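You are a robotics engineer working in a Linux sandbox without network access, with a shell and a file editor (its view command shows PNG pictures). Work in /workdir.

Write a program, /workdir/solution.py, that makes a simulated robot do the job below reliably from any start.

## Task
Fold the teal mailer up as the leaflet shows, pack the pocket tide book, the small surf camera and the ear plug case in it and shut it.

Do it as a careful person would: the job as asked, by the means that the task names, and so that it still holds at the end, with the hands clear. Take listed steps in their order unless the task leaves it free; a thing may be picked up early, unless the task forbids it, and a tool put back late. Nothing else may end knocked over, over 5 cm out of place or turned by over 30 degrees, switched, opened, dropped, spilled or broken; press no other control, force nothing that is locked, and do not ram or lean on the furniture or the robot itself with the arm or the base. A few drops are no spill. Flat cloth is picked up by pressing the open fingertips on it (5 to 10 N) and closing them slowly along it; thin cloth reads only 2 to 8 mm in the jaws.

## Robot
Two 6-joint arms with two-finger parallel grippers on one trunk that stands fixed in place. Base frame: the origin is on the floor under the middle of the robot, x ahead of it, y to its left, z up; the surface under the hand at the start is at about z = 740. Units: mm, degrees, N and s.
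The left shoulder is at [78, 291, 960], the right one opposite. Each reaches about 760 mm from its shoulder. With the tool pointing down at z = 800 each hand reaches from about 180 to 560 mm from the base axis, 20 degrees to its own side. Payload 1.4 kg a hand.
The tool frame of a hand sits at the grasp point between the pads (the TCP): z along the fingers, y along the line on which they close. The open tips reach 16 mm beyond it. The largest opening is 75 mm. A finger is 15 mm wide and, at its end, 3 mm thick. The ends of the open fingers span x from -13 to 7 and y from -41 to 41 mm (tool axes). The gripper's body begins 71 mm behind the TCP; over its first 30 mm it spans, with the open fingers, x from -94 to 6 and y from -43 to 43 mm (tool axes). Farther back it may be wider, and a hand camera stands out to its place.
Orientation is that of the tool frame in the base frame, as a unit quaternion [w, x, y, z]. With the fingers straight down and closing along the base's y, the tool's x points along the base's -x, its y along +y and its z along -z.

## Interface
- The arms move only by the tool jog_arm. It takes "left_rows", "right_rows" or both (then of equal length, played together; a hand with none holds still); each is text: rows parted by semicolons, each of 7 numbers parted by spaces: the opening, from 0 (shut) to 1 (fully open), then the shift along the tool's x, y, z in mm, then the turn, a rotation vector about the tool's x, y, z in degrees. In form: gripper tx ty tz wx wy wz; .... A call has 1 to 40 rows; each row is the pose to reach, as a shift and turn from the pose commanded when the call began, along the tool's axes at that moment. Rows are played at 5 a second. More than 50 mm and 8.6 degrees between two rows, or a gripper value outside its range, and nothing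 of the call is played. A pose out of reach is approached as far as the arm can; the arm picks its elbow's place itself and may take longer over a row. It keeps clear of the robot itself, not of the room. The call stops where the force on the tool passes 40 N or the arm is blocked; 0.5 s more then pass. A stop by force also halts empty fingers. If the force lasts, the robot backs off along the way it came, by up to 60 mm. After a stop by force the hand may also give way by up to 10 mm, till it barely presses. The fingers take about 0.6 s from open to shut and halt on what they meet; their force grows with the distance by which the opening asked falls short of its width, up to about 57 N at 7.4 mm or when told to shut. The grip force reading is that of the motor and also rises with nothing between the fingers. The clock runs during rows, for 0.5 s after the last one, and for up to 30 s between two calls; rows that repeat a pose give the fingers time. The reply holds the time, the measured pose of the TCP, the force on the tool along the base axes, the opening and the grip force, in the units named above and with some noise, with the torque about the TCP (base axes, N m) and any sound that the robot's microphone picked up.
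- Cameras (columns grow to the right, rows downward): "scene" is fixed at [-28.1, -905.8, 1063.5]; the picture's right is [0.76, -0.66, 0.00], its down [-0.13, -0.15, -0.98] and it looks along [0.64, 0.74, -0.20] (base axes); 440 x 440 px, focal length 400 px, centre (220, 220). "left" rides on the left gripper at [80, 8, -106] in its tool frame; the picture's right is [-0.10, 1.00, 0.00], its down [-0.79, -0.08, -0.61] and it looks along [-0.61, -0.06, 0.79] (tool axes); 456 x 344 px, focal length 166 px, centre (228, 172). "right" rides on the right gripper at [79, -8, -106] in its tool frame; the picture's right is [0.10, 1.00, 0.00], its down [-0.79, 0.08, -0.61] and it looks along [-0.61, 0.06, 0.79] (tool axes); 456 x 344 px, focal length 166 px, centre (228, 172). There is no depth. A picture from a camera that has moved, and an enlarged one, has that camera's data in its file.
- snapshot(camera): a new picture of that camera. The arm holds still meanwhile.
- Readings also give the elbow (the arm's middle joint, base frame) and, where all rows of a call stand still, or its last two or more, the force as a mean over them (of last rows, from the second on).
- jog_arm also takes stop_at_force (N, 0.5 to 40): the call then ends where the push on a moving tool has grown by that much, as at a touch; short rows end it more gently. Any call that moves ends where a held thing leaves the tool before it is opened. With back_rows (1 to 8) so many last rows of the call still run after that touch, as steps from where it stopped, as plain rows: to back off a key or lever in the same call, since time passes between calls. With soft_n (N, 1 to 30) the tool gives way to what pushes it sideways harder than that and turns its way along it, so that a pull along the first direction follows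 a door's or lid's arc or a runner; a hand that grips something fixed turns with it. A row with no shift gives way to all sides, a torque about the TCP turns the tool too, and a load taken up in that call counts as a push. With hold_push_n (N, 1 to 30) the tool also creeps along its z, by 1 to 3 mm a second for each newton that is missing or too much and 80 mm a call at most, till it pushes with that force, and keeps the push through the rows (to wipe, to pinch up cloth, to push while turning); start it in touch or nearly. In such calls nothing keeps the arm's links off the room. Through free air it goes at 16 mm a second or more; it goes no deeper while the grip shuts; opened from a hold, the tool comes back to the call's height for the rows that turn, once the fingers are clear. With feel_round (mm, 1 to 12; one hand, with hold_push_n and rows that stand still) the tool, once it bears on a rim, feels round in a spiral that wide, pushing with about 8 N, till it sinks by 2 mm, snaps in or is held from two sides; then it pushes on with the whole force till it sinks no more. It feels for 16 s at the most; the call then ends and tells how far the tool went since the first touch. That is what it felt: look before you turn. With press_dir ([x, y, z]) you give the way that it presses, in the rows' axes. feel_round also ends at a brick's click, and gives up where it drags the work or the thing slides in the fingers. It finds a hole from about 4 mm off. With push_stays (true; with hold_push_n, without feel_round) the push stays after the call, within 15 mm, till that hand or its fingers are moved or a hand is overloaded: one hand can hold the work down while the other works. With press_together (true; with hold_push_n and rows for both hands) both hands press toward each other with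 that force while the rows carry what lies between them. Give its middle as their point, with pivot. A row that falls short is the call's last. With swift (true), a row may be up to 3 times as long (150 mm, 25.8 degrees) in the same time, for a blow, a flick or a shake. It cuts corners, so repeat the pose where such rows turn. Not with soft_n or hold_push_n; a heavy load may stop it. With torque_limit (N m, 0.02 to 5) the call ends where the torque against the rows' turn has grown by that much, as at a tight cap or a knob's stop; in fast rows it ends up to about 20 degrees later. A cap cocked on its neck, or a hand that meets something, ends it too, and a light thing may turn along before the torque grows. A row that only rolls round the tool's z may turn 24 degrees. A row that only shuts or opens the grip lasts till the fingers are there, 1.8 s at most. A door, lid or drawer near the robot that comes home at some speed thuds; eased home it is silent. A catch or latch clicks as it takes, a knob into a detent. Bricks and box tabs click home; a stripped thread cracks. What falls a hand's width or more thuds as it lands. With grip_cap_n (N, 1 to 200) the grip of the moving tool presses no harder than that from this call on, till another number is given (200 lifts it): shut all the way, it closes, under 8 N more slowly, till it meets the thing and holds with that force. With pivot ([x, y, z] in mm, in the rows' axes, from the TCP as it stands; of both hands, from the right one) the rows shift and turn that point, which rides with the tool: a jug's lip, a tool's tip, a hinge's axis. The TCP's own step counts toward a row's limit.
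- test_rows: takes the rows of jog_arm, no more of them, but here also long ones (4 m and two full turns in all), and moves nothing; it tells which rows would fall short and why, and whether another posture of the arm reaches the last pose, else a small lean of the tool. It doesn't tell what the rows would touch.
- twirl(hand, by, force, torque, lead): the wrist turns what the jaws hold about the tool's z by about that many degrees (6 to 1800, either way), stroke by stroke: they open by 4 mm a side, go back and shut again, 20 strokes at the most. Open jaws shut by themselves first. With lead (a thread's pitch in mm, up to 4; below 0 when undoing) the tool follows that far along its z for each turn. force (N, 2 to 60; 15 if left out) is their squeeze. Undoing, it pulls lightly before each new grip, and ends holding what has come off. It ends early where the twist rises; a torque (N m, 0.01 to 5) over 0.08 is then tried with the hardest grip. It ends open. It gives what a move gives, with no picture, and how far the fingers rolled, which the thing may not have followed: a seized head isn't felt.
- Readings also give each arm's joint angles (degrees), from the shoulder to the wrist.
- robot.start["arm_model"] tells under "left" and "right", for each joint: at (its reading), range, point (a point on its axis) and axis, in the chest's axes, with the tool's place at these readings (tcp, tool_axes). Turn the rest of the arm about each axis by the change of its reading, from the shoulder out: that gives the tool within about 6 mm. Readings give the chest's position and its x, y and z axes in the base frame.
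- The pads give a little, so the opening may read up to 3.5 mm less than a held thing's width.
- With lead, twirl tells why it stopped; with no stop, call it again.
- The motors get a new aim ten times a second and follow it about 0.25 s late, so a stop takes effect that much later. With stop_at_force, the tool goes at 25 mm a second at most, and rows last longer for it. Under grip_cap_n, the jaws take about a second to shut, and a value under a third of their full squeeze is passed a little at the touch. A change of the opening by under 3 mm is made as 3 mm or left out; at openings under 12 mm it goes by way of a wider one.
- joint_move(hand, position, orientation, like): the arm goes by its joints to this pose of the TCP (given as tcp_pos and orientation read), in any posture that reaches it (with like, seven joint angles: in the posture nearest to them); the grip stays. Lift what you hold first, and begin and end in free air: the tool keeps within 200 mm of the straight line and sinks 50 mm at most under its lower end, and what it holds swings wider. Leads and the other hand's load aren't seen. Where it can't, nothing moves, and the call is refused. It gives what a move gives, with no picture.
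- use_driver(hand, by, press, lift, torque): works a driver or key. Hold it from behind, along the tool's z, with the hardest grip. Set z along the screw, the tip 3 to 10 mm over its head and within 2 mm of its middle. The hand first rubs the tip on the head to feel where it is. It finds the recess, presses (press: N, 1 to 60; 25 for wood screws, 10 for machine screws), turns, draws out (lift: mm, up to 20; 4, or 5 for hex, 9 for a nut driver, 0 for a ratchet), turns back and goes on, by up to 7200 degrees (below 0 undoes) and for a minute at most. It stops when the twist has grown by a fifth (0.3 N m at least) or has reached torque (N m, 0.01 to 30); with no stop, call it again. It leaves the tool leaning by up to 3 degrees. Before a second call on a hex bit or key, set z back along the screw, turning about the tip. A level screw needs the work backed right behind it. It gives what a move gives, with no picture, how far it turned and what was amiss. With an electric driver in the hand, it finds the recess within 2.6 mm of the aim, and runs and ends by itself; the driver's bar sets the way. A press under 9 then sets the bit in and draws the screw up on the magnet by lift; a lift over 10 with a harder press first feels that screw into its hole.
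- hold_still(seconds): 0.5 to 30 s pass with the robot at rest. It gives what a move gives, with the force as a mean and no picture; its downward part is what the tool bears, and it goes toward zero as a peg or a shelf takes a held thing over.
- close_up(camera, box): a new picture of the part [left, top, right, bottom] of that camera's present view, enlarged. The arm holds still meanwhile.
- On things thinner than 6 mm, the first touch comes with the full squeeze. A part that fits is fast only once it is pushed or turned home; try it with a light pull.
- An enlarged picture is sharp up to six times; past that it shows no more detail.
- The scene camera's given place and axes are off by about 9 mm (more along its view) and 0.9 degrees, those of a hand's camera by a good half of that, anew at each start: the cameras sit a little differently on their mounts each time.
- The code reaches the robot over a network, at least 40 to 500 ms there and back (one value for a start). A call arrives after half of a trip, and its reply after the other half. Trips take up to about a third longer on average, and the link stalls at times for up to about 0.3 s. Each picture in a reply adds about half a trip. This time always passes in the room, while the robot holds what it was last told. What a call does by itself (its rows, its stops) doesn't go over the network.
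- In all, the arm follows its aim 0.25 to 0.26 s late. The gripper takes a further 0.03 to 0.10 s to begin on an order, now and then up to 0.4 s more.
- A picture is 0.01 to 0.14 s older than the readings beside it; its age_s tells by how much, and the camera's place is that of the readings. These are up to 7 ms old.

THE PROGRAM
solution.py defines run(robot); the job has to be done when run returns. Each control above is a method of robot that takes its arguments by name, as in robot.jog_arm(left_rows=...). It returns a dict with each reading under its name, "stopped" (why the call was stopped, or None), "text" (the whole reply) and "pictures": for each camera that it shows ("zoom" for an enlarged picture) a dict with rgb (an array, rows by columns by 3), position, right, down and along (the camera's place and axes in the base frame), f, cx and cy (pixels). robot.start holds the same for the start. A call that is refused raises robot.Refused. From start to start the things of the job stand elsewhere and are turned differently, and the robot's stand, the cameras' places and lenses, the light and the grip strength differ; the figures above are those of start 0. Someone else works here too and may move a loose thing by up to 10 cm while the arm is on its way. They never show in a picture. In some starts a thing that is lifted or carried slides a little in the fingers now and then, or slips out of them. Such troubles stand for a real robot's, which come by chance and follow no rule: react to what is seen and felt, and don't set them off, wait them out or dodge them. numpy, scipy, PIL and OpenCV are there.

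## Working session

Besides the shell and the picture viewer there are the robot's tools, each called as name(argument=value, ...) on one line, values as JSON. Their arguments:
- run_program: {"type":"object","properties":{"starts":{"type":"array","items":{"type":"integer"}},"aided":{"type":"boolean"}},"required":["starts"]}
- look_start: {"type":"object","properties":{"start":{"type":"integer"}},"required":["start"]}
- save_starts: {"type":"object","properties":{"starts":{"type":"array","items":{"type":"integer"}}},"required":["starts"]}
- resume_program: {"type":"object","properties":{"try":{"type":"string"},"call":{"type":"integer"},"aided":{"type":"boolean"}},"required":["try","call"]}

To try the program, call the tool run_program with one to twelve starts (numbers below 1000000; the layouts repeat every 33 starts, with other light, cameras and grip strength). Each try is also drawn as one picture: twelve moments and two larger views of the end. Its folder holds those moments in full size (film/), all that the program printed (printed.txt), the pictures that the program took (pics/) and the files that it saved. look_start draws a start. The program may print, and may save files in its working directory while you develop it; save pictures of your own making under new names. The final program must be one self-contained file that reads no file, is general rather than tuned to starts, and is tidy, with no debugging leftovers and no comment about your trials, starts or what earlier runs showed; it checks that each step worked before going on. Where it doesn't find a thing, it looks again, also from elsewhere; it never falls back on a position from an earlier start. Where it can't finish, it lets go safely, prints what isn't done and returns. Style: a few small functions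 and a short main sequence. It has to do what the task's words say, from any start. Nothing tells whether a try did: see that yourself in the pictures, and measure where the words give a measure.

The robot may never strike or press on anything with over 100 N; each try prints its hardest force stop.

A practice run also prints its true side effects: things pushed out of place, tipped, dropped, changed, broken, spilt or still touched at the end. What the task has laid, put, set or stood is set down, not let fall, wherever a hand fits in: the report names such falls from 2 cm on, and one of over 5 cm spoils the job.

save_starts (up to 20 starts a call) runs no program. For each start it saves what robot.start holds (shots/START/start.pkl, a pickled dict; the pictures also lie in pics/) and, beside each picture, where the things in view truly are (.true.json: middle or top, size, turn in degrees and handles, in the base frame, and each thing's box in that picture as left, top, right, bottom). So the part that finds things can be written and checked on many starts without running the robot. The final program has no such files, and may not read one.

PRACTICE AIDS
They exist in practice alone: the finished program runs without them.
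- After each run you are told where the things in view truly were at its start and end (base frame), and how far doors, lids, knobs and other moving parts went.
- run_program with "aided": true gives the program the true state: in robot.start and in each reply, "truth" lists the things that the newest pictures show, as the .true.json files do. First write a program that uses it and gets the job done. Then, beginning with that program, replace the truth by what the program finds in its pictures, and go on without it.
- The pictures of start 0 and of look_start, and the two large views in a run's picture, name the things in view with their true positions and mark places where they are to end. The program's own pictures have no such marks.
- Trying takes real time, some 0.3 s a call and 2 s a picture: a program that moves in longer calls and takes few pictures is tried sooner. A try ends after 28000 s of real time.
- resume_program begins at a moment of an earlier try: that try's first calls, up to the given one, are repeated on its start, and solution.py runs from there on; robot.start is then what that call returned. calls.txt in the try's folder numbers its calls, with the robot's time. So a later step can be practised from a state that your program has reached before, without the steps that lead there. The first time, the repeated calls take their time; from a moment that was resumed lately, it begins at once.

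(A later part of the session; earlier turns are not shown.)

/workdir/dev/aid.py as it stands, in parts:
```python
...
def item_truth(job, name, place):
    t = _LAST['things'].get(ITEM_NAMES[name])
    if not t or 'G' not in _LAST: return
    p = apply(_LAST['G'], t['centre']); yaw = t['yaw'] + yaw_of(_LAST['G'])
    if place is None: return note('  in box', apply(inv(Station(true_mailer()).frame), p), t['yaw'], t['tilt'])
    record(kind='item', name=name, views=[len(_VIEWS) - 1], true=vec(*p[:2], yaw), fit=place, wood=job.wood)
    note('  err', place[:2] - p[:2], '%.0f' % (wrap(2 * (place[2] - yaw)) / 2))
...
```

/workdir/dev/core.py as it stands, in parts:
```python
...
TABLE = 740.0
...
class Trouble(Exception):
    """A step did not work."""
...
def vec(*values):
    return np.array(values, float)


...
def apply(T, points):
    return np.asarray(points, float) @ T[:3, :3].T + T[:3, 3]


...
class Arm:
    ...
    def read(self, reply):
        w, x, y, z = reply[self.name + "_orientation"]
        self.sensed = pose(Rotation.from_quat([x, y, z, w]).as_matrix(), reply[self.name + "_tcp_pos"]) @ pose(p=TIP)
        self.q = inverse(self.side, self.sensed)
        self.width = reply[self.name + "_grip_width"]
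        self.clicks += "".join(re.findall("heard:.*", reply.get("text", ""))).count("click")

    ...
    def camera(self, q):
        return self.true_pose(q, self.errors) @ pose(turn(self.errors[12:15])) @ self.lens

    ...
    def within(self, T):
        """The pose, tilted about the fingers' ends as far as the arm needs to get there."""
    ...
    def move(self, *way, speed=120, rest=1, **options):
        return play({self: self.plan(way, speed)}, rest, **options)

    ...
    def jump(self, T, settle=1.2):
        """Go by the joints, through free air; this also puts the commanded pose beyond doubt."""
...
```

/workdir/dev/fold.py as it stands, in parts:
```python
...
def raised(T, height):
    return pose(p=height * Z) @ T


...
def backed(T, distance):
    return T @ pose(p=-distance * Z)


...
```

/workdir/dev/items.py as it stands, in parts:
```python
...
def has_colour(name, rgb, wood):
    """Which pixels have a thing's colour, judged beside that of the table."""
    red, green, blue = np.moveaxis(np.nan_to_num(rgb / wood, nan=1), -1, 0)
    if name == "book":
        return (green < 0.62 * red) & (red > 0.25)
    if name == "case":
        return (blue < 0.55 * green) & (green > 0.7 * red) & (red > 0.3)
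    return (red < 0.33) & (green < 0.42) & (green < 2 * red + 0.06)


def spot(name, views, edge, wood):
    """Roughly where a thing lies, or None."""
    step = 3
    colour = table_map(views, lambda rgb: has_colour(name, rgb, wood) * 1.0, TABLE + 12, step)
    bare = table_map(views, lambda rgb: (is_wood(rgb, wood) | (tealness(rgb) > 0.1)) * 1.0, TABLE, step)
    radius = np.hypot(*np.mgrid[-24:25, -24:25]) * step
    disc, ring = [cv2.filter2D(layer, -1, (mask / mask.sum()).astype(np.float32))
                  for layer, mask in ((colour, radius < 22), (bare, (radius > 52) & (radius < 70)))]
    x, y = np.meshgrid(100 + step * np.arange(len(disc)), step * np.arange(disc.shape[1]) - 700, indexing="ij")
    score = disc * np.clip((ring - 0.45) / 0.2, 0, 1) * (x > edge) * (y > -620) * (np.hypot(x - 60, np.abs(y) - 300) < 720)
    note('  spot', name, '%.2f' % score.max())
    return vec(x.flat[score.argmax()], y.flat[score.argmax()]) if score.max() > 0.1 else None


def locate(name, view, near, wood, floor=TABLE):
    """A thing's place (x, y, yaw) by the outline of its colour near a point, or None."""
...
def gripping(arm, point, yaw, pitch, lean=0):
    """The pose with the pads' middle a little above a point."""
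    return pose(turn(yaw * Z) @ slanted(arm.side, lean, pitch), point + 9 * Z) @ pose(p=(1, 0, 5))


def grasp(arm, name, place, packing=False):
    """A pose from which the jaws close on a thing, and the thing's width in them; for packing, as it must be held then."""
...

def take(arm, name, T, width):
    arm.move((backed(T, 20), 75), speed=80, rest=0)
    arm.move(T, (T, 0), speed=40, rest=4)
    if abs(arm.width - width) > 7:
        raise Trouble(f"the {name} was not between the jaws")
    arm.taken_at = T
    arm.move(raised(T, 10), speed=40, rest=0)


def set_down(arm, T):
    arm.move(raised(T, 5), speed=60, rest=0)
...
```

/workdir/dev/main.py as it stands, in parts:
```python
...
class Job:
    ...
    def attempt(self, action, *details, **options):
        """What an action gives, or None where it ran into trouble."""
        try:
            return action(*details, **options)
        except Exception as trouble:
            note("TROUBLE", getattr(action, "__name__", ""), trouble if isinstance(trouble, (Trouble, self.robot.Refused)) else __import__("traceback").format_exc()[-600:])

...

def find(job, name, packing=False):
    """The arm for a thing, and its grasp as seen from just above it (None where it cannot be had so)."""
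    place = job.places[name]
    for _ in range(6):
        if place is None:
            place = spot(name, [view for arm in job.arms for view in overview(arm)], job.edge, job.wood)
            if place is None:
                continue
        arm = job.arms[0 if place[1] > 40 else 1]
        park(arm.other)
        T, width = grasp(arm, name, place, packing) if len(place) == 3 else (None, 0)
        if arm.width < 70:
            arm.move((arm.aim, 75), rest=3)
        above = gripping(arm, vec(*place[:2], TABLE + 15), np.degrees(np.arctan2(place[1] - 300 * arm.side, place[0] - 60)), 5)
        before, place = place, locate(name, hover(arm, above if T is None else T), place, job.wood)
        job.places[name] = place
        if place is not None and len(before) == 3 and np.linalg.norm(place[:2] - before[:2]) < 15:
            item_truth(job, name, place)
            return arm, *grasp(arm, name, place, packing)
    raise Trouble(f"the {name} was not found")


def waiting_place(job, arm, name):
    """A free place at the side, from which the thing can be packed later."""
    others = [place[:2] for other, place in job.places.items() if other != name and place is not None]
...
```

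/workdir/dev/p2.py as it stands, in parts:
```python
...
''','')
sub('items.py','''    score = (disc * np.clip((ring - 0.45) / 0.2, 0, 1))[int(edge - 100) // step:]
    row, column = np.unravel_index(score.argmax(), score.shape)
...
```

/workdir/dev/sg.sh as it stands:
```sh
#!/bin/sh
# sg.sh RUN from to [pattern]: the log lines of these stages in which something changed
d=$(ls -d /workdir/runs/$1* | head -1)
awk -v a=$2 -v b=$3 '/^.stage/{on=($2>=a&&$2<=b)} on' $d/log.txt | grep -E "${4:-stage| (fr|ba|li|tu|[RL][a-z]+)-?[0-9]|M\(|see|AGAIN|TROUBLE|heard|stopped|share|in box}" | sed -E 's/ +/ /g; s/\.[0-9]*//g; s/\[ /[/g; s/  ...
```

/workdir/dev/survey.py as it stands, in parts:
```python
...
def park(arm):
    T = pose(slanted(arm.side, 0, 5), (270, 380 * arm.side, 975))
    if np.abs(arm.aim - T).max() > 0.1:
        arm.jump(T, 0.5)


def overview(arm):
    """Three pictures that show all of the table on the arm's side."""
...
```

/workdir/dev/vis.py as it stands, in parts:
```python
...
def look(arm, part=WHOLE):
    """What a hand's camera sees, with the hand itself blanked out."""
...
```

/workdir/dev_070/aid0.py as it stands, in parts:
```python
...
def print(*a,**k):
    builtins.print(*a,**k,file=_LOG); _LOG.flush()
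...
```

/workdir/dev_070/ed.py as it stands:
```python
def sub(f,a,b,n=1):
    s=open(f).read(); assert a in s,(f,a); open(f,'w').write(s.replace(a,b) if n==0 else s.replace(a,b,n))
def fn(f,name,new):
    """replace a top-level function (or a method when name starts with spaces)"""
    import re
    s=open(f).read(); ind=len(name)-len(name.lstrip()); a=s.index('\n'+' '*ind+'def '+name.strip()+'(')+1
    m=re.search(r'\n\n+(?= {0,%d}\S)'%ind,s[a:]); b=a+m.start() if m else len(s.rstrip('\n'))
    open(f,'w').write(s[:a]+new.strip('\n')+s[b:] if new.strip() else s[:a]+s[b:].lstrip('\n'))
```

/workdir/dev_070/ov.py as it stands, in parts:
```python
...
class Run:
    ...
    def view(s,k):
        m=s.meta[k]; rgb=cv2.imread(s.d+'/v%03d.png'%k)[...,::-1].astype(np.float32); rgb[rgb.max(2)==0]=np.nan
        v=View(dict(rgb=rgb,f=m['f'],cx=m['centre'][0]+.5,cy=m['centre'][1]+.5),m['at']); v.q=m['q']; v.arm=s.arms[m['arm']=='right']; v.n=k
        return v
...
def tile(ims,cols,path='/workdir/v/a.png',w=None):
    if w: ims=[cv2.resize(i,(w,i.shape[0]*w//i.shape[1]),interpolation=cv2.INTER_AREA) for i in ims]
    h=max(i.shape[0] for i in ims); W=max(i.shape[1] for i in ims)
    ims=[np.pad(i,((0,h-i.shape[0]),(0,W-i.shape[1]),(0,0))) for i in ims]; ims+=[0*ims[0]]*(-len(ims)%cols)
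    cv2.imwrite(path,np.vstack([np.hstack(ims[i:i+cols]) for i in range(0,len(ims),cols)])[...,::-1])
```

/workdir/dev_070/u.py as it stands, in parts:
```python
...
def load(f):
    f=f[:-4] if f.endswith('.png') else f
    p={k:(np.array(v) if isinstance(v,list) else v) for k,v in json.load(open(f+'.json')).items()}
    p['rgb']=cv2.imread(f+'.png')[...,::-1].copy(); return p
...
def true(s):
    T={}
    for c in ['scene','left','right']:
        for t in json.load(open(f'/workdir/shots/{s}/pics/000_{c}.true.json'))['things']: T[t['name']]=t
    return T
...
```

```bash
cd /workdir/dev; python3 - <<'E'
import cv2,numpy as np,re
ims=[]
for s in (6,11,17,20):
    d='/workdir/runs/105_start%d/'%s; v=re.findall(r'share camera \S+ v(\d+)',open(d+'log.txt').read())[-1]
    im=cv2.imread(d+'v%03d.png'%int(v)); im=(255*(im/255.)**0.55).astype(np.uint8)[:,40:340]; cv2.putText(im,str(s),(5,25),0,.8,(255,255,255),2); ims.append(im)
cv2.imwrite('/workdir/v/a.png',np.hstack(ims))
E
./sg.sh 105_start11 21 22 | cut -c1-230 | head -40
```

```text
stage 21 1388
t1402 l[484 96 889] e[-0 -0 -0] F[-0 -0 2] w41 li2 tu125
t1403 l[462 98 880] e[-7 1 -2] F[5 -1 3] w41 M(441 96 -88 t0) ba91 li9 tu127
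t1405 l[449 97 869] e[-3 0 -2] F[5 -1 2] w41 li21 tu128
t1407 l[435 97 856] e[-1 0 -2] F[4 -1 2] w41 li35
t1408 l[425 97 840] e[-1 0 -1] F[2 -1 4] w41 li50
t1410 l[417 98 816] e[-2 1 -5] F[1 -1 4] w41 li69 tu127
t1416 r[424 34 820] e[-0 -2 -3] F[3 -1 6] w0 li79 tu135
t1417 l[413 99 824] e[-0 -0 2] F[2 -1 -3] w50 M(439 98 -88 t0) tu128
t1418 r[423 36 818] e[-1 -1 -1] F[1 -1 8] w0 tu130
t1420 l[364 122 866] e[0 -1 2] F[4 -2 -3] w50 tu122
t1429 r[423 38 877] e[0 0 2] F[-1 -1 -4] w0 M(437 98 -87 t0) li75 tu101 Lt89
 see (437 87 -88) err(1 -4 -1) li75/107 tu101/86
```

View /workdir/v/a.png

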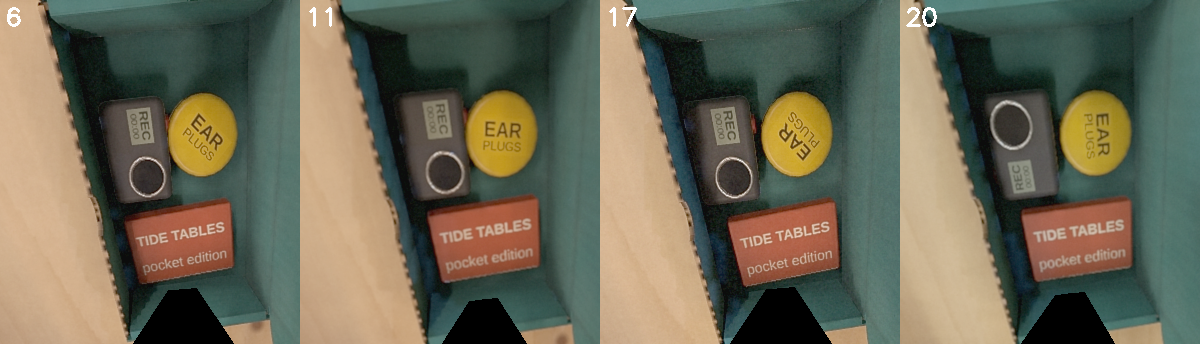

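```bash
cd /workdir/dev; for s in 17 6 20; do ./sg.sh 105_start$s 21 22 | cut -c1-150 | head -$((s==17?26:24)); done
```

```text
stage 21 1326
t1337 l[499 111 930] e[-1 -0 -3] F[6 -3 2] w60 tu84
t1340 l[488 111 889] e[-0 -0 -0] F[-6 0 1] w40 li4 tu127
t1342 l[468 113 879] e[-7 1 -2] F[8 -3 4] w44 M(457 101 -89 t0) ba91 li8
t1344 l[452 113 868] e[-4 1 -4] F[4 -1 3] w41 M(455 101 -89 t0) li20 tu131
t1345 l[439 114 854] e[-2 1 -3] F[3 -0 3] w41 li34
t1347 l[429 113 839] e[-2 1 -2] F[3 -2 1] w41 li48
t1348 l[422 113 818] e[-2 0 -3] F[0 0 5] w41 fr90 li65
t1354 r[430 49 818] e[-0 -3 -5] F[4 -1 5] w0 li81 tu137
t1356 l[418 115 820] e[2 -0 1] F[3 -1 -3] w50 M(453 103 -88 t0) tu133
t1359 l[368 140 864] e[1 -0 2] F[3 -2 -3] w50 M(446 108 -86 t0) tu123
t1365 l[368 140 864] e[1 -0 2] F[2 -1 -1] w50 tu126
t1367 r[429 51 875] e[1 -1 0] F[2 0 -3] w0 li76 tu101
 see (436 106 -87) err(0 1 -1) li76/79 tu101/93
AGAIN shutting the lid
t1410 r[413 57 821] e[-4 -3 -2] F[5 -1 7] w0 li79 tu99
t1419 r[415 60 874] e[0 -0 -0] F[0 -1 -2] w0 li76 tu100
 see (436 106 -87) err(1 0 -1) li76/78 tu100/92
AGAIN shutting the lid
t1462 r[412 57 821] e[-5 -2 -2] F[4 -1 7] w0 li79 tu99
t1470 r[416 59 875] e[1 -0 0] F[1 0 -2] w0 li77 tu100
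 see (436 106 -87) err(0 -1 -1) li77/79 tu100/92
AGAIN shutting the lid
t1512 r[412 56 821] e[-5 -1 -2] F[2 -1 8] w0 li79 tu99
t1521 r[415 57 875] e[0 -1 0] F[-1 0 -2] w0 li77 tu100
 see (436 106 -87) err(0 -1 -1) li77/79 tu100/92
stage 21 1467
t1479 l[498 106 936] e[-2 0 -2] F[9 -5 3] w56 tu76
t1481 l[487 106 884] e[-0 0 -4] F[-10 3 -2] w40 li2 tu129
t1483 l[465 109 881] e[-8 2 -1] F[8 -2 4] w41 M(449 86 -93 t0) ba91 li7
t1485 l[452 109 871] e[-4 1 -0] F[5 -1 4] w41 li18 tu130
t1486 l[439 109 859] e[-2 1 1] F[5 -2 4] w41 li31
t1488 l[427 110 841] e[-2 1 0] F[2 -0 1] w41 li48
t1490 l[422 110 818] e[-1 1 -3] F[0 -0 5] w41 li66 tu132
t1496 r[427 45 823] e[-0 -3 -0] F[2 -2 6] w0 li78 tu136
t1497 l[417 112 822] e[1 -1 2] F[2 -2 -3] w50 M(447 87 -92 t0) tu132
t1498 r[426 46 820] e[-0 -2 0] F[2 -2 6] w0 li80 tu135
t1500 l[368 138 865] e[0 -0 2] F[3 -4 -3] w50 M(444 90 -91 t0) tu110
t1508 r[427 48 874] e[1 -1 -0] F[2 0 -2] w0 li49 tu89
 see (434 100 -91) err(2 1 1) li49/51 tu89/100
AGAIN shutting the lid
t1554 l[411 119 846] e[-12 3 -8] F[3 -1 1] w44 M(447 89 -92 t0) li57 tu102
t1555 l[404 118 831] e[-11 2 -11] F[3 -2 1] w41 fr90 li66 tu105
t1556 l[402 119 827] e[-11 3 -10] F[2 -1 3] w41 li68
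t1558 l[404 119 823] e[-7 3 -8] F[-3 1 6] w43 tu108
t1560 l[406 118 822] e[-4 2 -5] F[-2 1 6] w43 tu114
t1561 l[407 117 822] e[-1 2 0] F[-1 1 8] w43 li67 tu118
t1566 r[417 53 822] e[2 -2 -1] F[2 -1 6] w0 li80 tu130
t1568 l[405 119 829] e[2 -0 3] F[3 -1 -3] w51 tu123
t1573 r[417 55 818] e[4 -0 13] F[1 -3 14] w0 tu125
stage 21 1353
t1363 l[494 97 936] e[-1 0 -2] F[2 -1 1] w57 tu76
t1366 l[482 97 895] e[-1 -0 5] F[-6 2 3] w42 li4 tu115
t1367 l[461 98 885] e[-7 -0 2] F[7 -2 4] w41 ba91 li16
t1369 l[444 100 871] e[-7 -0 -1] F[6 -2 5] w42 li30
t1370 l[430 101 854] e[-6 -0 -3] F[3 -1 2] w42 li44
t1372 l[420 102 836] e[-5 -0 -5] F[3 -2 1] w42 li58
t1374 l[418 102 822] e[-1 -0 1] F[-2 1 9] w41 M(457 97 -92 t0) fr91 li68
t1379 r[424 41 824] e[2 -1 0] F[4 0 7] w0 li78
t1381 l[415 104 829] e[1 -1 3] F[2 -1 -4] w51 fr88 tu109 Ri93
t1382 r[420 42 818] e[0 -1 -1] F[2 -1 6] w0 li80
t1390 l[366 133 870] e[0 -0 2] F[3 -1 -1] w51 tu111
t1392 r[417 43 874] e[-1 0 -1] F[-3 -2 -2] w0 li66 tu105
 see (447 87 -95) err(1 -0 0) li66/69 tu105/97
AGAIN shutting the lid
t1433 r[412 37 809] e[-11 -5 -14] F[2 -1 4] w0 M(455 98 -92 t0) li88 tu92
t1435 r[412 39 801] e[-8 -4 -3] F[-0 -2 12] w0 li91 tu88
 see (446 87 -95) err(1 0 -0) li91/107 tu88/88
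```

```bash
cd /workdir/dev; for s in 17 6 11; do awk '/^\.stage 16/,/^\.stage 18/' ../runs/105_start$s/log.txt | grep -E "err|w4[4-7]|w5[5-9]|w6[0-9]" | grep -v see | cut -c1-90 | sed 's/  */ /g' | awk '{printf "%s; ", $0} END {print "\n"}' | cut -c1-1300; done
```

```text
 err [5.8 4.2] 61; .t1050 l[477.4 569.2 748.2] e[3.1 2.4 3.6] F[-1. -2. 3.] w44; .t1051 l[472.8 566.3 750.7] e[-1.5 -0.5 -3.9] F[ 1. -0. -3.] w44; .t1052 l[472.4 566.1 773.1] e[-1.9 -0.8 -3.5] F[ 1. 0. -2.] w44; .t1057 l[466.3 124.4 824.9] e[-1.1 -1.1 -2.5] F[-3. 2. 1.] w44; .t1059 l[463.7 125.9 751.9] e[-3.6 0.4 -3.5] F[-2. 2. 5.] w44; .t1061 l[481.9 123.6 752. ] e[ 2.5 -1.8 4.6] F[-3. 1. 4.] w44 M(464 97 -90 t0);  err [1.4 0.9] 0; .t1100 r[ 345.4 -339.5 746.1] e[-2.2 -0.8 2.2] F[-5. -0. 8.] w58; .t1101 r[ 346.2 -339.9 751.6] e[-1.5 -1.1 -2.4] F[ 2. -1. -5.] w58; .t1102 r[ 345.7 -339.4 774.1] e[-1.9 -0.7 -1.9] F[ 0. -1. -5.] w58; .t1107 r[425.1 121. 814.6] e[ -5.1 -3.9 -14.7] F[ 6. 5. -1.] w58; .t1109 r[427. 121.9 751.8] e[-3.2 -3. -5.5] F[ -7. -10. 0.] w58; .t1111 r[430.6 122.5 751.7] e[-3.5 -2.2 2.4] F[-4. -2. 3.] w58; .t1112 r[431.2 126.1 752.2] e[-3. 1.3 2.9] F[2. 5. 3.] w66; .t1114 r[431.7 122.5 773.3] e[-2.5 -2.3 -6. ] F[ 8. 9. -1.] w67; .t1116 r[394. -74.9 858.2] e[-3.2 -2.6 -1.1] F[ 4. 4. -0.] w67; .t1119 r[ 273.8 -382.1 973.7] e[ 3.8 -2.1 -1.3] F[2. 0. 1.] w67; .t1129 r[ 394.8 64.1 1014.3] e[-0.9 5.2 6.3] F[-2. -2. -2.] w67; .t1132 r[ 271.3 -381.3 974.4] e[ 1.3 -1.3 -0.6] F[2. 0. 1.] w67; 

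 err [-3.6 15.9] 81; .t1061 l[302.2 546.7 753.6] e[0. 0. 0.] F[ 2. -1. 1.] w67 |stopped in row 4 (left hand): ; .t1063 l[301.2 547.4 753.4] e[-1. 0.7 -0.2] F[ 2. 0. -0.] w44; .t1064 l[296.6 547.5 753.2] e[-4.6 0.2 -0.3] F[-2. -3. 9.] w58; .t1066 l[291.4 539.3 762.4] e[-5.5 -0.3 0.3] F[ 1. 1. -3.] w58; .t1068 l[288.6 519.8 822.2] e[-3.5 -1. -1.3] F[ 0. 1. -4.] w58; .t1070 l[286.6 505.6 896.5] e[-2.7 -0.9 -0.5] F[ 0. 1. -1.] w58; .t1072 l[269.1 381.4 970.1] e[-0.9 1.4 -4.9] F[-0. -0. -1.] w58; .t1078 l[269.4 382.1 969.9] e[ 0.2 0.8 -0.4] F[-0. 1. -0.] w58; .t1080 l[269.5 380.9 970.5] e[-0.5 0.9 -4.5] F[ 0. -0. -2.] w58; .t1087 l[ 391.7 133.3 1009.7] e[ 1.3 -0.8 1.7] F[-4. 1. -2.] w58; .t1090 l[271. 380.2 974.5] e[ 1. 0.2 -0.5] F[2. 0. 1.] w58; .t1100 l[384.5 118.5 956.5] e[-1.5 -1. 1.5] F[-3. 2. -2.] w58;  err [-3. 17.9] -48;  err [0.5 0.9] 1; .t1200 r[ 288.2 -321.8 744.4] e[ 0.7 -2.1 0.4] F[-1. -2. 8.] w58; .t1201 r[ 286.8 -322.3 754.7] e[-0.7 -2.5 0.8] F[ 0. 0. -2.] w58; .t1202 r[ 287.3 -321.4 775.2] e[-0.2 -1.7 -0.8] F[ 2. -1. -3.] w58; .t1208 r[429. 124.6 829.5] e[-1.9 -0. 0.2] F[ 1. -0. -0.] w58; .t1210 r[429.9 124.1 760.1] e[-0.9 -0.5 2.8] F[-4. -4. 1.] w58; .t1212 r[430.2 124.1 759.7] e[-4.7 -0.3 10.4] F[-3. -2. 6.] w58; .t1214 r[429.6 124.9 760.6] e[-5.2 0.4 11.3] F[1. 1. 0

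 err [6.2 4.9] -26;  err [1. 1.] 0; .t1161 r[ 348. -338.4 745. ] e[-1. -2. 1.] F[-3. 0. 5.] w57; .t1162 r[ 344.8 -337.7 750.6] e[-4.2 -1.3 -3.4] F[-1. -1. -4.] w57; .t1163 r[ 346.5 -337.2 774.6] e[-2.5 -0.8 -1.4] F[ 1. -1. -4.] w57; .t1168 r[426.3 112.5 824.4] e[ 0.1 -2.4 -4.9] F[ -6. -10. -1.] w57; .t1170 r[422.2 114.7 751.8] e[-3.9 -0.2 -5.4] F[-7. -7. 2.] w57; .t1171 r[426.9 113.9 751.5] e[-3.3 -0.9 2.2] F[-3. -2. 4.] w57; .t1173 r[427.3 116.2 753.2] e[-2.9 1.5 3.9] F[2. 2. 0.] w66; .t1175 r[430.4 115.8 776.8] e[ 0.3 1. -2.5] F[ 4. 6. -2.] w66; .t1177 r[388.3 -82.2 856.6] e[-1.7 -0.5 -2.7] F[ 5. 4. -0.] w66; .t1180 r[ 274.2 -382. 973.6] e[ 4.2 -2. -1.4] F[ 3. -0. 0.] w66; .t1189 r[ 388.2 52.4 1012.9] e[-3. 3.8 4.9] F[-4. -3. -2.] w66; .t1192 r[ 272.3 -381.5 974.8] e[ 2.3 -1.5 -0.2] F[4. 0. 0.] w66; 
```

```bash
cd /workdir/dev; sed -n 12,80p off.py | cut -c1-220
```

```text
    parts=[]
    prof=[(0,-5,2.5),(30,-32,8),(45,-46,14),(60,-68,20),(78,-92,26)]
    for s in (1,-1):
        for (z0,x0,t0),(z1,x1,t1) in zip(prof,prof[1:]):
            parts.append(np.array([(x,s*(opening/2+y),-z) for z,xx,t in ((z0,x0,t0),(z1,x1,t1)) for x in (4.5,xx) for y in (0,min(t,max(43-opening/2,5+t/3)))]))
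    parts.append(np.array([(x,y,-z) for z in (80,190) for x in (4,-96) for y in (-43,43)],float))
    parts.append(np.array([(x,y,-z) for z in (105,150) for x in (4,100) for y in (-25,25)],float))
    return parts
def cloud(opening):
    out=[];lab=[]
    for i,p in enumerate(hand_parts(opening)):
        n=9 if i<8 else 15
        g=np.linspace(0,1,n); a,b,c=[v.ravel()[:,None] for v in np.meshgrid(g,g,g,indexing='ij')]
        keep=((a%1==0)|(b%1==0)|(c%1==0)).ravel()
        P=p.reshape(2,2,2,3); q=0
        for u in (0,1):
            for v in (0,1):
                for w in (0,1): q=q+P[u,v,w]*(a if u else 1-a)*(b if v else 1-b)*(c if w else 1-c)
        out.append(q[keep])
    return np.concatenate(out)
def dist_poly(P,shape):
    s=shape[:,:2]; e=np.roll(s,-1,0)-s; d=P[:,None,:2]-s
    cr=e[:,0]*d[...,1]-e[:,1]*d[...,0]; ins=np.all(cr>=0,1)|np.all(cr<=0,1)
    t=np.clip((d*e).sum(-1)/(e*e).sum(-1),0,1); dd=np.linalg.norm(d-t[...,None]*e,axis=-1).min(1)
    return np.hypot(np.where(ins,0,dd),P[:,2]-1.4)-1.4
def sname(n): return n[:2] if isinstance(n,str) else ('R' if n[1]>0 else 'L')+''.join(w[0] for w in n[0].split())
def clear(T,opening,m,lim=12,skip=8):
    C=cloud(opening); C=C[C[:,2]<-skip]; P=apply(T,C); out=[]
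    for name,A in m.poses().items():
        d=dist_poly(apply(inv(A),P),PANELS[name][3]); i=d.argmin()
        if d[i]<lim: out.append('%s%.0f@%.0f'%(sname(name),d[i],-C[i,2]))
    z=P[:,2].min()-TABLE
    if z<lim: out.append('table%.0f'%z)
    return ' '.join(out)
def draw(path,scenes,scale=0.9):
    rows=[]
    for m,hands in scenes:
        c=m.frame[:3,3]+(0,0,80); ims=[]
        for ax in (np.array([[0,-1,0],[-1,0,0]]),np.array([[0,-1,0],[0,0,-1]]),np.array([[1,0,0],[0,0,-1]])):
            im=np.full((400,500,3),255,np.uint8); f=lambda p:np.round(((p-c)@ax.T)*scale+(250,230 if ax[1,2] else 200)).astype(np.int32)
            for s in m.shapes().values(): cv2.polylines(im,[f(s)],True,(140,140,0),1,cv2.LINE_AA)
            for T,o in hands:
                for p in hand_parts(o): cv2.polylines(im,[cv2.convexHull(f(apply(T,p)))],True,(0,0,200),1,cv2.LINE_AA)
            ims.append(im)
        rows.append(np.hstack(ims))
    cv2.imwrite(path,np.vstack(rows))
class Dry:
    """records way points instead of moving"""
    def __init__(self): self.start=FakeRobot.start; self.log=[]
    def hold_still(self,**k): return {}
def dry():
    rob=Dry(); arms=both_arms(rob)
    def plan(self,way,speed):
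        for p in way:
            T,o,f=(tuple(p)+(None,None))[:3] if isinstance(p,tuple) else (p,None,None)
            self.opening=self.opening if o is None else o; T=self.within(T); self.aim=T; self.q=self.joints(T); rob.log.append((self,T,self.opening))
        return []
    Arm.plan=plan; Arm.jump=lambda self,T: plan(self,[T],0)
    globals()['play']=lambda *a,**k: {}; globals()['look']=lambda *a: None
    return rob,arms
def report(rob,m,skip=(),lim=8):
    for arm,T,o in rob.log:
        c=' '.join(w for w in clear(T,o,m,lim).split() if not any(w.startswith(k) and not w[len(k)].isalpha() for k in skip))
        if c or not arm.reaches(T): print(arm.name[0],(T[:3,3]-m.frame[:3,3]).round(),o,c,'' if arm.reaches(T) else 'UNREACH')
    rob.log.clear()
```

```bash
cd /workdir/dev; grep -E "spot|edge" ../runs/105_start13/log.txt | head -5; python3 - <<'E'
from ov import *
import json,glob
far=[]
for d in sorted(glob.glob('/workdir/shots/*')):
    seen={}
    for f in glob.glob(d+'/pics/*.true.json'):
        t=json.load(open(f)); t=t['things'] if isinstance(t,dict) else t
        for x in t:
            if x['name'] in ('pocket tide book','small surf camera','ear plug case','leaflet'): seen[x['name']]=x['centre']
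    for n,c in seen.items(): far.append((round(np.hypot(c[0]-60,abs(c[1])-300)),n[:6],d.split('/')[-1],c[:2]))
print(sorted(f for f in far if f[1]!='leafle')[-6:]); print(sorted(f for f in far if f[1]=='leafle')[:6])
R=Run('105_start13'); tile([np.nan_to_num(R.view(k).rgb).astype(np.uint8) for k in (3,4,5)],3,w=400)
E
```

```text
  spot book 0.64
  spot case 0.94
  spot camera 0.65
edge 268 wood [224.3 177.2 118.9] spots [12.4 10.4] [-3.4 -1.7] [221.1   9.6]
[(562, 'pocket', '16', [622.0, 322.0]), (573, 'pocket', '18', [633.0, 312.0]), (577, 'small ', '22', [629.0, -203.0]), (601, 'pocket', '4', [661.0, 318.0]), (613, 'pocket', '22', [670.0, 356.0]), (619, 'ear pl', '13', [655.0, 131.0])]
[]
```

View /workdir/v/a.png

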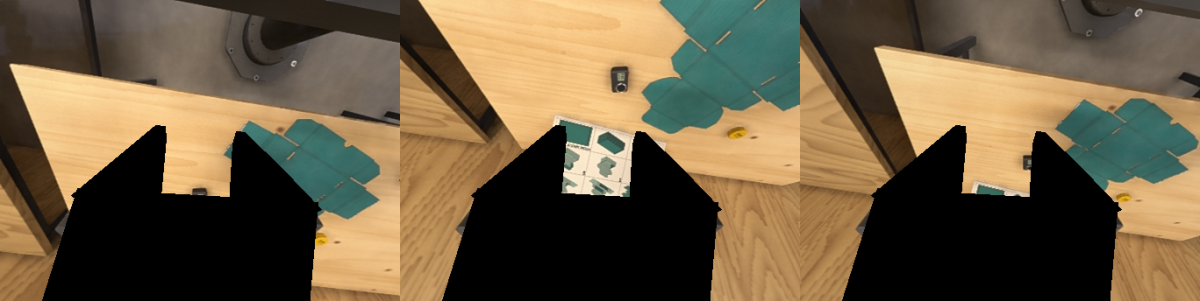

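```bash
cd /workdir/dev; python3 - <<'E'
from ed import *
sub('items.py','(green < 2 * red + 0.06)','(green < 1.7 * red + 0.02)')
sub('items.py','''def spot(name, views, edge, wood):
    """Roughly where a thing lies, or None."""''','''def spot(name, views, edge, wood, empty=()):
    """Roughly where a thing lies, away from the places found empty, or None."""''')
sub('items.py','''np.abs(y) - 300) < 720)
''','''np.abs(y) - 300) < 700)
    for place in empty:
        score *= np.hypot(x - place[0], y - place[1]) > 40
''')
fn('items.py','hover','''
def hover(arm, place):
    """Look down on a place from nearby."""
    away = np.degrees(np.arctan2(place[1] - 300 * arm.side, place[0] - 60))
    arm.jump(backed(arm.within(gripping(arm, vec(*place[:2], TABLE + 30), away, 0)), 60))
    return look(arm, (114, 20, 342, 192))
''')
fn('items.py','take','''
def take(arm, name, T, width):
    arm.jump(raised(backed(T, 40), 30), 0.5)
    arm.move((raised(backed(T, 10), 14), 75), speed=80, rest=0)
    arm.move(T, (T, 0), speed=18, rest=4)
    if abs(arm.width - width) > 7:
        raise Trouble(f"the {name} was not between the jaws")
    arm.taken_at = T
    arm.move(raised(T, 14), speed=40, rest=0)
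''')
fn('main.py','find','''
def find(job, name, packing=False):
    """The arm for a thing, and its grasp as seen from just above it (None where it cannot be had so)."""
    place, job.places[name], empty = job.places[name], None, []
    for _ in range(8):
        if place is None:
            place = spot(name, [view for arm in job.arms for view in overview(arm)], job.edge, job.wood, empty)
            if place is None:
                empty = []
                continue
        arm = job.arms[0 if place[1] > 40 else 1]
        park(arm.other)
        if arm.width < 70:
            arm.move((arm.aim, 75), rest=3)
        view = job.attempt(hover, arm, place)
        before, place = place, view and locate(name, view, place, job.wood)
        if place is None:
            empty.append(before)
        elif np.linalg.norm(place[:2] - before[:2]) < 25:
            item_truth(job, name, place)
            job.places[name] = place
            return arm, *grasp(arm, name, place, packing)
    raise Trouble(f"the {name} was not found")
''')
E
cat > t26.py <<'E'
from ov import *
for d in sorted(glob.glob('/workdir/runs/*'))[75:]:
    if not os.path.exists(d+'/stage01.pkl'): continue
    R=Run(d.split('/')[-1]); st=R.st; vs=[R.view(k) for k in range(6)]
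    for v in vs: v.at=v.arm.camera(v.q)
    L=st['last']; t=L['things'].get('small surf camera')
    if not t or 'G' not in L: continue
    p=spot('camera',vs,st['edge'],st['wood']); e=None if p is None else np.linalg.norm(p-apply(L['G'],t['centre'])[:2])
    es=[]
    for r in R.records:
        if r['kind']=='item' and r['name']=='camera':
            f=locate('camera',R.view(r['views'][0]),r['fit'],r['wood']); es.append(None if f is None else round(np.linalg.norm(f[:2]-r['true'][:2])))
    print(d.split('/')[-1][:3]+d.split('start')[-1].rjust(3),e and round(e),es,end=' | ')
E
python3 t26.py
```

```text
076  0 10 [] | 076 14 11 [3] | 076 22 8 [] | 076  7 6 [] | 077 22 1030 [] | 078  0 32 [9] | 078 14 11 [3, 3] | 078 22 14 [6] | 078  7 8 [] | 079  0 25 [10] | 079 14 11 [3, 7] | 079 22 14 [7] | 079  7 7 [] | 085  1 16 [4, 3] | 085 16 10 [] | 085  2 9 [4, 5] | 085  3 11 [6, 4] | 085  4 33 [1, 4] | 092 33 34 [11, 9, 6] | 092 38 12 [4, 6] | 092 43 9 [3] | 092 49 5 [6] | 092 52 22 [2, 2] | 092 55 15 [11] | 105 11 7 [4, 1] | 105 13 213 [] | 105 17 4 [3, 2] | 105 20 11 [2, 6] | 105 21 9 [2] | 105  6 6 [1] | 105  8 16 [0] | 105  9 8 [] | 
```

```bash
cd /workdir/dev; awk '/^\.stage 20/,0' ../runs/105_start21/log.txt | grep -n "" | sed 's/  */ /g' | awk '/stage 21/,0' | head -24 | cut -c1-200; echo; ./sg.sh 105_start8 9 11 | cut -c1-170 | head -48
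```

```text
29:.stage 21 1518.3
30:.t1524 r[465.1 -66.4 932.1] e[-1.9 -0.5 2.1] F[-4. -0. -1.] w34
31:.t1528 l[490.8 97.8 966.2] e[-1.3 -0.5 4.6] F[-4. 1. -2.] w0
32:.t1530 l[490. 98.2 931.6] e[-2.1 -0. -0.1] F[ 3. -3. 2.] w62
33:.t1533 l[480.2 98.3 889.3] e[-0.9 -0.4 -0.9] F[-3. 0. 2.] w40 li3 tu123
34:.t1535 l[457.3 101.9 875.9] e[-9.6 2.8 -6.9] F[ 4. -0. 1.] w43 M(435 97 -90 t0) li8 tu128
35:.t1537 l[441.5 101.2 868.4] e[-7.2 1.4 -4.4] F[ 5. -0. 2.] w43 M(425 97 -91 t0) li14 tu131
36:.t1539 l[431. 100.7 856.6] e[-2.5 0.3 -2.2] F[ 4. -2. 2.] w41 M(412 97 -92 t0) li17 tu138
37:.t1541 l[421.8 100.7 841.9] e[-0.4 -0.2 0.5] F[ 3. -1. 1.] w41 li32
38:.t1543 l[416.6 100.2 822. ] e[ 1.1 -0.9 0.1] F[1. 0. 6.] w41 li49
39:.t1549 r[433.5 42. 832. ] e[13.4 1.2 8.1] F[ 4. -1. 6.] w0 li50
40:.t1550 l[410.1 104.6 820.8] e[-1.2 2.2 -2.9] F[ 1. -1. -2.] w51 M(402 97 -94 t0) li46 tu121
41:.t1552 r[433. 43. 826.4] e[13.8 2.1 6.5] F[ 1. -2. 8.] w0
42:.t1554 l[357.2 131.6 861.5] e[-4.6 3.9 -4.7] F[ 3. -1. -3.] w50 M(357 120 -95 t17) li18 tu125
43:.t1556 r[402.5 18.3 754.5] e[-15.2 -22.7 -50.5] F[-0. -0. 0.] w0
44:.t1560 l[357. 132. 861.5] e[-4.7 4.3 -4.7] F[ 2. -2. -2.] w50 H[-0. -1. 0.]
45:.t1562 r[420.1 40.1 873.5] e[ 2.4 -0.8 -1.5] F[-1. -1. -3.] w0
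46:.t1565 r[ 273.2 -380.2 974.6] e[ 3.2 -0.2 -0.4] F[0. 0. 0.] w0
47:.t1569 l[ 385.5 124.7 1003.4] e[-2.1 2.6 -4.6] F[-3. 1. -4.] w50 M(387 107 -36 t15) li-17 tu117
48:.t1572 l[438.6 282.4 935. ] e[ 1. 7.3 -15. ] F[ 3. 1. -3.] w50 M(459 184 -65 t52) li-14 Li94
49:.t1575 l[438. 278.4 864.4] e[ 0.5 3.3 -5.6] F[0. 1. 2.] w50 M(442 180 -66 t53) li-3
50:.t1577 l[435.8 278.2 939.6] e[ -1.7 3.1 -10.4] F[ 0. -1. -5.] w50 M(454 180 -65 t53) li-13
51:.t1580 l[268.7 382.2 967.7] e[-1.3 2.2 -7.3] F[-1. 0. -4.] w50 M(257 370 0 t20) li-19
52:.t1584 r[ 386. 52.4 1011.3] e[-1.5 4.3 3.3] F[-4. -4. -4.] w0

stage 9 770
t789 l[419 179 769] e[-1 -0 -0] F[3 3 -1] w0 Lfe91
t791 l[400 143 764] e[-6 -2 0] F[3 1 -1] w0 fr78 Lfe156
t802 l[404 247 796] e[0 1 -0] F[-1 -1 -2] w0 Lfe93
t810 l[454 178 769] e[-3 -2 -0] F[3 2 -2] w0 ba86 Lbe94
t813 l[482 145 767] e[6 1 3] F[1 1 -2] w0 ba67 Lbe155
t826 l[452 246 792] e[0 0 -4] F[-0 -2 -2] w0 Lbe92
t836 l[497 165 781] e[2 1 -3] F[5 -0 -2] w0 ba92
t838 l[561 247 821] e[-1 1 -4] F[-6 -3 -0] w0 ba87
t849 l[374 163 784] e[-9 0 -0] F[-6 2 4] w0 M(441 71 -92 t0) fr93
t851 l[323 239 824] e[0 0 0] F[-2 -4 0] w0 fr87
 see (441 89 -89) err(2 -1 -1) Lfe93/96 Lbe92/91 fr87/86 ba87/86
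stage 10 888
t913 r[422 -5 770] e[-2 -0 0] F[3 -1 -1] w0 fr89 Rfe90
t916 r[401 30 760] e[-9 0 -3] F[1 -1 1] w0 fr79 Rfe155
t926 r[410 -70 795] e[2 0 -1] F[2 1 -3] w0 Rfe93
t934 r[449 -4 761] e[-11 0 -8] F[-0 -2 -3] w0 ba61 Rbe81
t938 r[476 35 766] e[-2 2 2] F[-1 -1 -2] w0 ba31 Rfe98 Rbe129
t946 r[478 34 767] e[-1 2 3] F[-1 -1 -3] w0 ba28
t950 r[456 -72 796] e[0 -1 -0] F[3 1 -2] w0 ba40 Rfe93 Rbe76
t956 r[555 9 782] e[-2 -2 -2] F[-9 -2 1] w0 ba24 Rw-4
t961 r[518 7 804] e[19 -4 19] F[6 -2 1] w0 ba57 li-7 Rbe68 Rw-28
t963 r[569 -69 826] e[2 -1 1] F[-1 0 0] w0 ba38 Rbe76 Rw-13
t974 r[377 9 785] e[-10 -2 0] F[-8 -3 4] w0 M(443 71 -92 t0) fr92
t976 r[329 -66 824] e[2 -1 0] F[1 2 -2] w0 fr88
t979 r[271 -377 969] e[1 2 -5] F[-0 -0 -1] w0 li-2
 see (443 89 -89) err(0 1 -0) Rfe93/93 Rbe76/75 fr88/87 ba38/37
AGAIN folding the right ears
t1042 r[484 36 768] e[2 0 4] F[-3 -3 -0] w0 ba15 Rfe98 Rbe109
t1054 r[458 -70 795] e[0 -1 -2] F[4 1 -3] w0 ba24 Rfe93 Rbe74
t1065 r[509 10 806] e[9 -4 21] F[-4 -2 2] w0 ba63 li-6 Rbe62 Rw-40
t1067 r[567 -67 813] e[-2 -3 -12] F[-4 1 -1] w0 ba30 Rbe73 Rw-20
t1077 r[376 11 784] e[-12 -1 -0] F[-7 -5 4] w0 fr92
t1079 r[331 -63 827] e[1 0 3] F[1 2 -3] w0 fr88
t1085 l[433 99 843] e[-0 -2 -0] F[3 -1 -2] w0 li-1
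t1094 l[438 280 947] e[0 0 -2] F[2 1 0] w0 tu1
 see (444 89 -89) err(1 1 0) Rfe93/93 Rbe72/72 fr88/87 ba30/29
AGAIN folding the right ears
t1145 r[490 37 768] e[4 1 4] F[-3 -3 1] w0 ba7 Rbe102 Rw-14
t1153 r[490 37 768] e[4 1 4] F[-3 -2 2] w0 Rfe95
t1157 r[460 -67 796] e[-0 1 -0] F[4 1 -3] w0 ba16 Rfe93 Rbe75
t1168 r[516 12 805] e[14 -2 20] F[8 -0 3] w0 ba53 li-5 Rbe68 Rw-30
t1170 r[571 -66 815] e[-0 -1 -10] F[6 2 -0] w0 ba28 Rbe74 Rw-20
t1180 r[377 10 785] e[-12 -2 0] F[-8 -5 5] w0 fr92
t1182 r[333 -63 825] e[1 0 1] F[1 2 -2] w0 fr88
t1188 l[435 100 843] e[-0 -1 -0] F[2 -2 -2] w0 M(447 71 -92 t18) fr86
t1190 l[372 280 888] e[-1 1 -1] F[2 -0 -2] w0 li-1
 see (447 89 -89) err(9 4 -1) Rfe93/102 Rbe74/68 fr86/82 ba28/7
```

```bash
cd /workdir/dev; cat > t27.py <<'E'
import re,glob
for d in sorted(glob.glob('/workdir/runs/*'))[84:]:
    try: L=open(d+'/log.txt').read().split('\n')
    except OSError: continue
    st={};out=[]
    for i,l in enumerate(L):
        for k,v in re.findall(r' (ba|[LR]be)(-?\d+)(?= |$)',l): st[k]=int(v)
        m=re.match(r'\.t\d+ ([lr])\[(.*?)\] e\[(.*?)\]',l)
        if m and re.search(r' [LR]be(\d+)',l):
            k='Lbe' if m[1]=='l' else 'Rbe'
            if k in l and (st[k]>100 or 60<st[k] and not out or out[-1:]and 0): pass
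            p=[float(x) for x in m[2].split()]; e=[float(x) for x in m[3].split()]
            if k in l and p[2]<780 and ' w0' in l and 'H[' in l: out.append('%s z%.0f(%+.0f) x%+.0f e%d b%d'%(m[1],p[2]-740,e[2],e[0],st[k],st.get('ba',0)))
    if out: print(d.split('/')[-1][:3],d.split('start')[-1],' | '.join(out[:4]))
E
python3 t27.py; ./sg.sh 105_start9 10 11 | cut -c1-150 | head -9
```

```text
079 0 l z29(-1) x-2 e95 b86 | l z28(+4) x+5 e142 b75 | r z28(-2) x+0 e83 b87 | r z30(+6) x+6 e144 b70
079 14 l z31(+1) x-2 e88 b82 | l z29(+5) x+6 e142 b75 | r z28(-2) x-0 e87 b88 | r z28(+4) x+5 e144 b70
085 1 l z29(-1) x+0 e90 b90 | l z28(+4) x+6 e148 b74 | r z28(-2) x-2 e86 b88 | r z33(+9) x+8 e155 b64
085 16 l z30(-0) x-2 e93 b87 | l z30(+6) x+7 e148 b73 | l z30(+0) x-2 e95 b87 | l z30(+6) x+8 e149 b71
085 2 l z29(-1) x-1 e92 b82 | l z29(+5) x+6 e149 b75 | r z29(-1) x-1 e86 b90 | r z30(+6) x+7 e150 b66
085 3 l z28(-2) x-8 e19 b75 | l z33(+9) x+10 e14 b75 | l z30(+0) x-1 e90 b90 | l z30(+6) x+5 e162 b75
085 4 l z30(-0) x-3 e94 b86 | l z30(+6) x+7 e150 b69 | r z30(-0) x+2 e81 b87 | r z32(+8) x+8 e154 b63
092 33 l z29(-1) x-2 e94 b87 | l z29(+5) x+6 e147 b74 | r z29(-1) x+1 e79 b88 | r z29(+5) x+6 e150 b64
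092 38 l z30(-0) x-2 e90 b83 | l z28(+4) x+5 e158 b77 | r z29(-1) x-1 e90 b92 | r z34(+10) x+9 e161 b65
092 49 l z31(+1) x-1 e95 b86 | l z30(+6) x+7 e145 b74 | l z32(+2) x-2 e94 b88 | l z28(+4) x+7 e149 b72
092 52 l z29(-1) x-2 e95 b80 | l z32(+8) x+7 e146 b73 | r z28(-2) x-2 e89 b88 | r z34(+10) x+8 e159 b66
092 55 l z28(-2) x-3 e93 b87 | l z30(+6) x+7 e148 b74 | r z28(-2) x-0 e87 b87 | r z30(+6) x+8 e158 b66
100 52 l z28(-2) x-4 e94 b84 | l z29(+5) x+6 e149 b72 | r z28(-2) x-0 e85 b88 | r z33(+9) x+8 e160 b67
105 11 l z28(-2) x-5 e94 b81 | l z31(+7) x+6 e166 b76 | r z28(-2) x-1 e86 b91 | r z28(+4) x+6 e154 b66
105 17 l z30(-0) x-3 e91 b84 | l z29(+5) x+5 e151 b72 | r z28(-2) x+0 e88 b89 | r z31(+7) x+7 e157 b65
105 20 l z28(-2) x-1 e89 b82 | l z29(+5) x+3 e161 b75 | r z27(-3) x+2 e85 b91 | r z30(+6) x+7 e158 b66
105 21 l z29(-1) x-3 e94 b85 | l z29(+5) x+5 e156 b75 | r z29(-1) x-1 e89 b90 | r z33(+9) x+9 e156 b64
105 6 l z31(+1) x+5 e94 b90 | l z28(+4) x+3 e168 b79 | r z28(-2) x+0 e87 b89 | r z33(+9) x+7 e160 b68
105 8 l z30(-0) x-3 e94 b86 | l z27(+3) x+6 e155 b67 | r z21(-9) x-11 e81 b61 | r z26(+2) x-3 e129 b31
105 9 l z30(+0) x-3 e97 b87 | l z28(+4) x+3 e171 b80 | r z29(-1) x-1 e84 b91 | r z32(+8) x+8 e162 b67
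stage 10 590
t615 r[410 4 769] e[-2 0 -0] F[2 -1 -1] w0 Rfe85
t617 r[391 39 761] e[-9 1 -2] F[1 -2 2] w0 fr77 Rfe153
t625 r[390 39 761] e[-9 1 -2] F[1 -1 1] w0 Rfe154
t627 r[393 -62 794] e[-0 -0 -2] F[2 2 -4] w0 Rfe92
t635 r[444 5 769] e[-4 3 -0] F[3 0 -2] w0 ba89
t638 r[477 40 776] e[9 2 12] F[-1 -1 -2] w0 ba86
t660 r[488 18 785] e[0 0 0] F[7 0 -2] w0 ba91 Rbe-7
t662 r[554 -61 825] e[0 2 -0] F[5 0 -2] w0 Rbe-18
```

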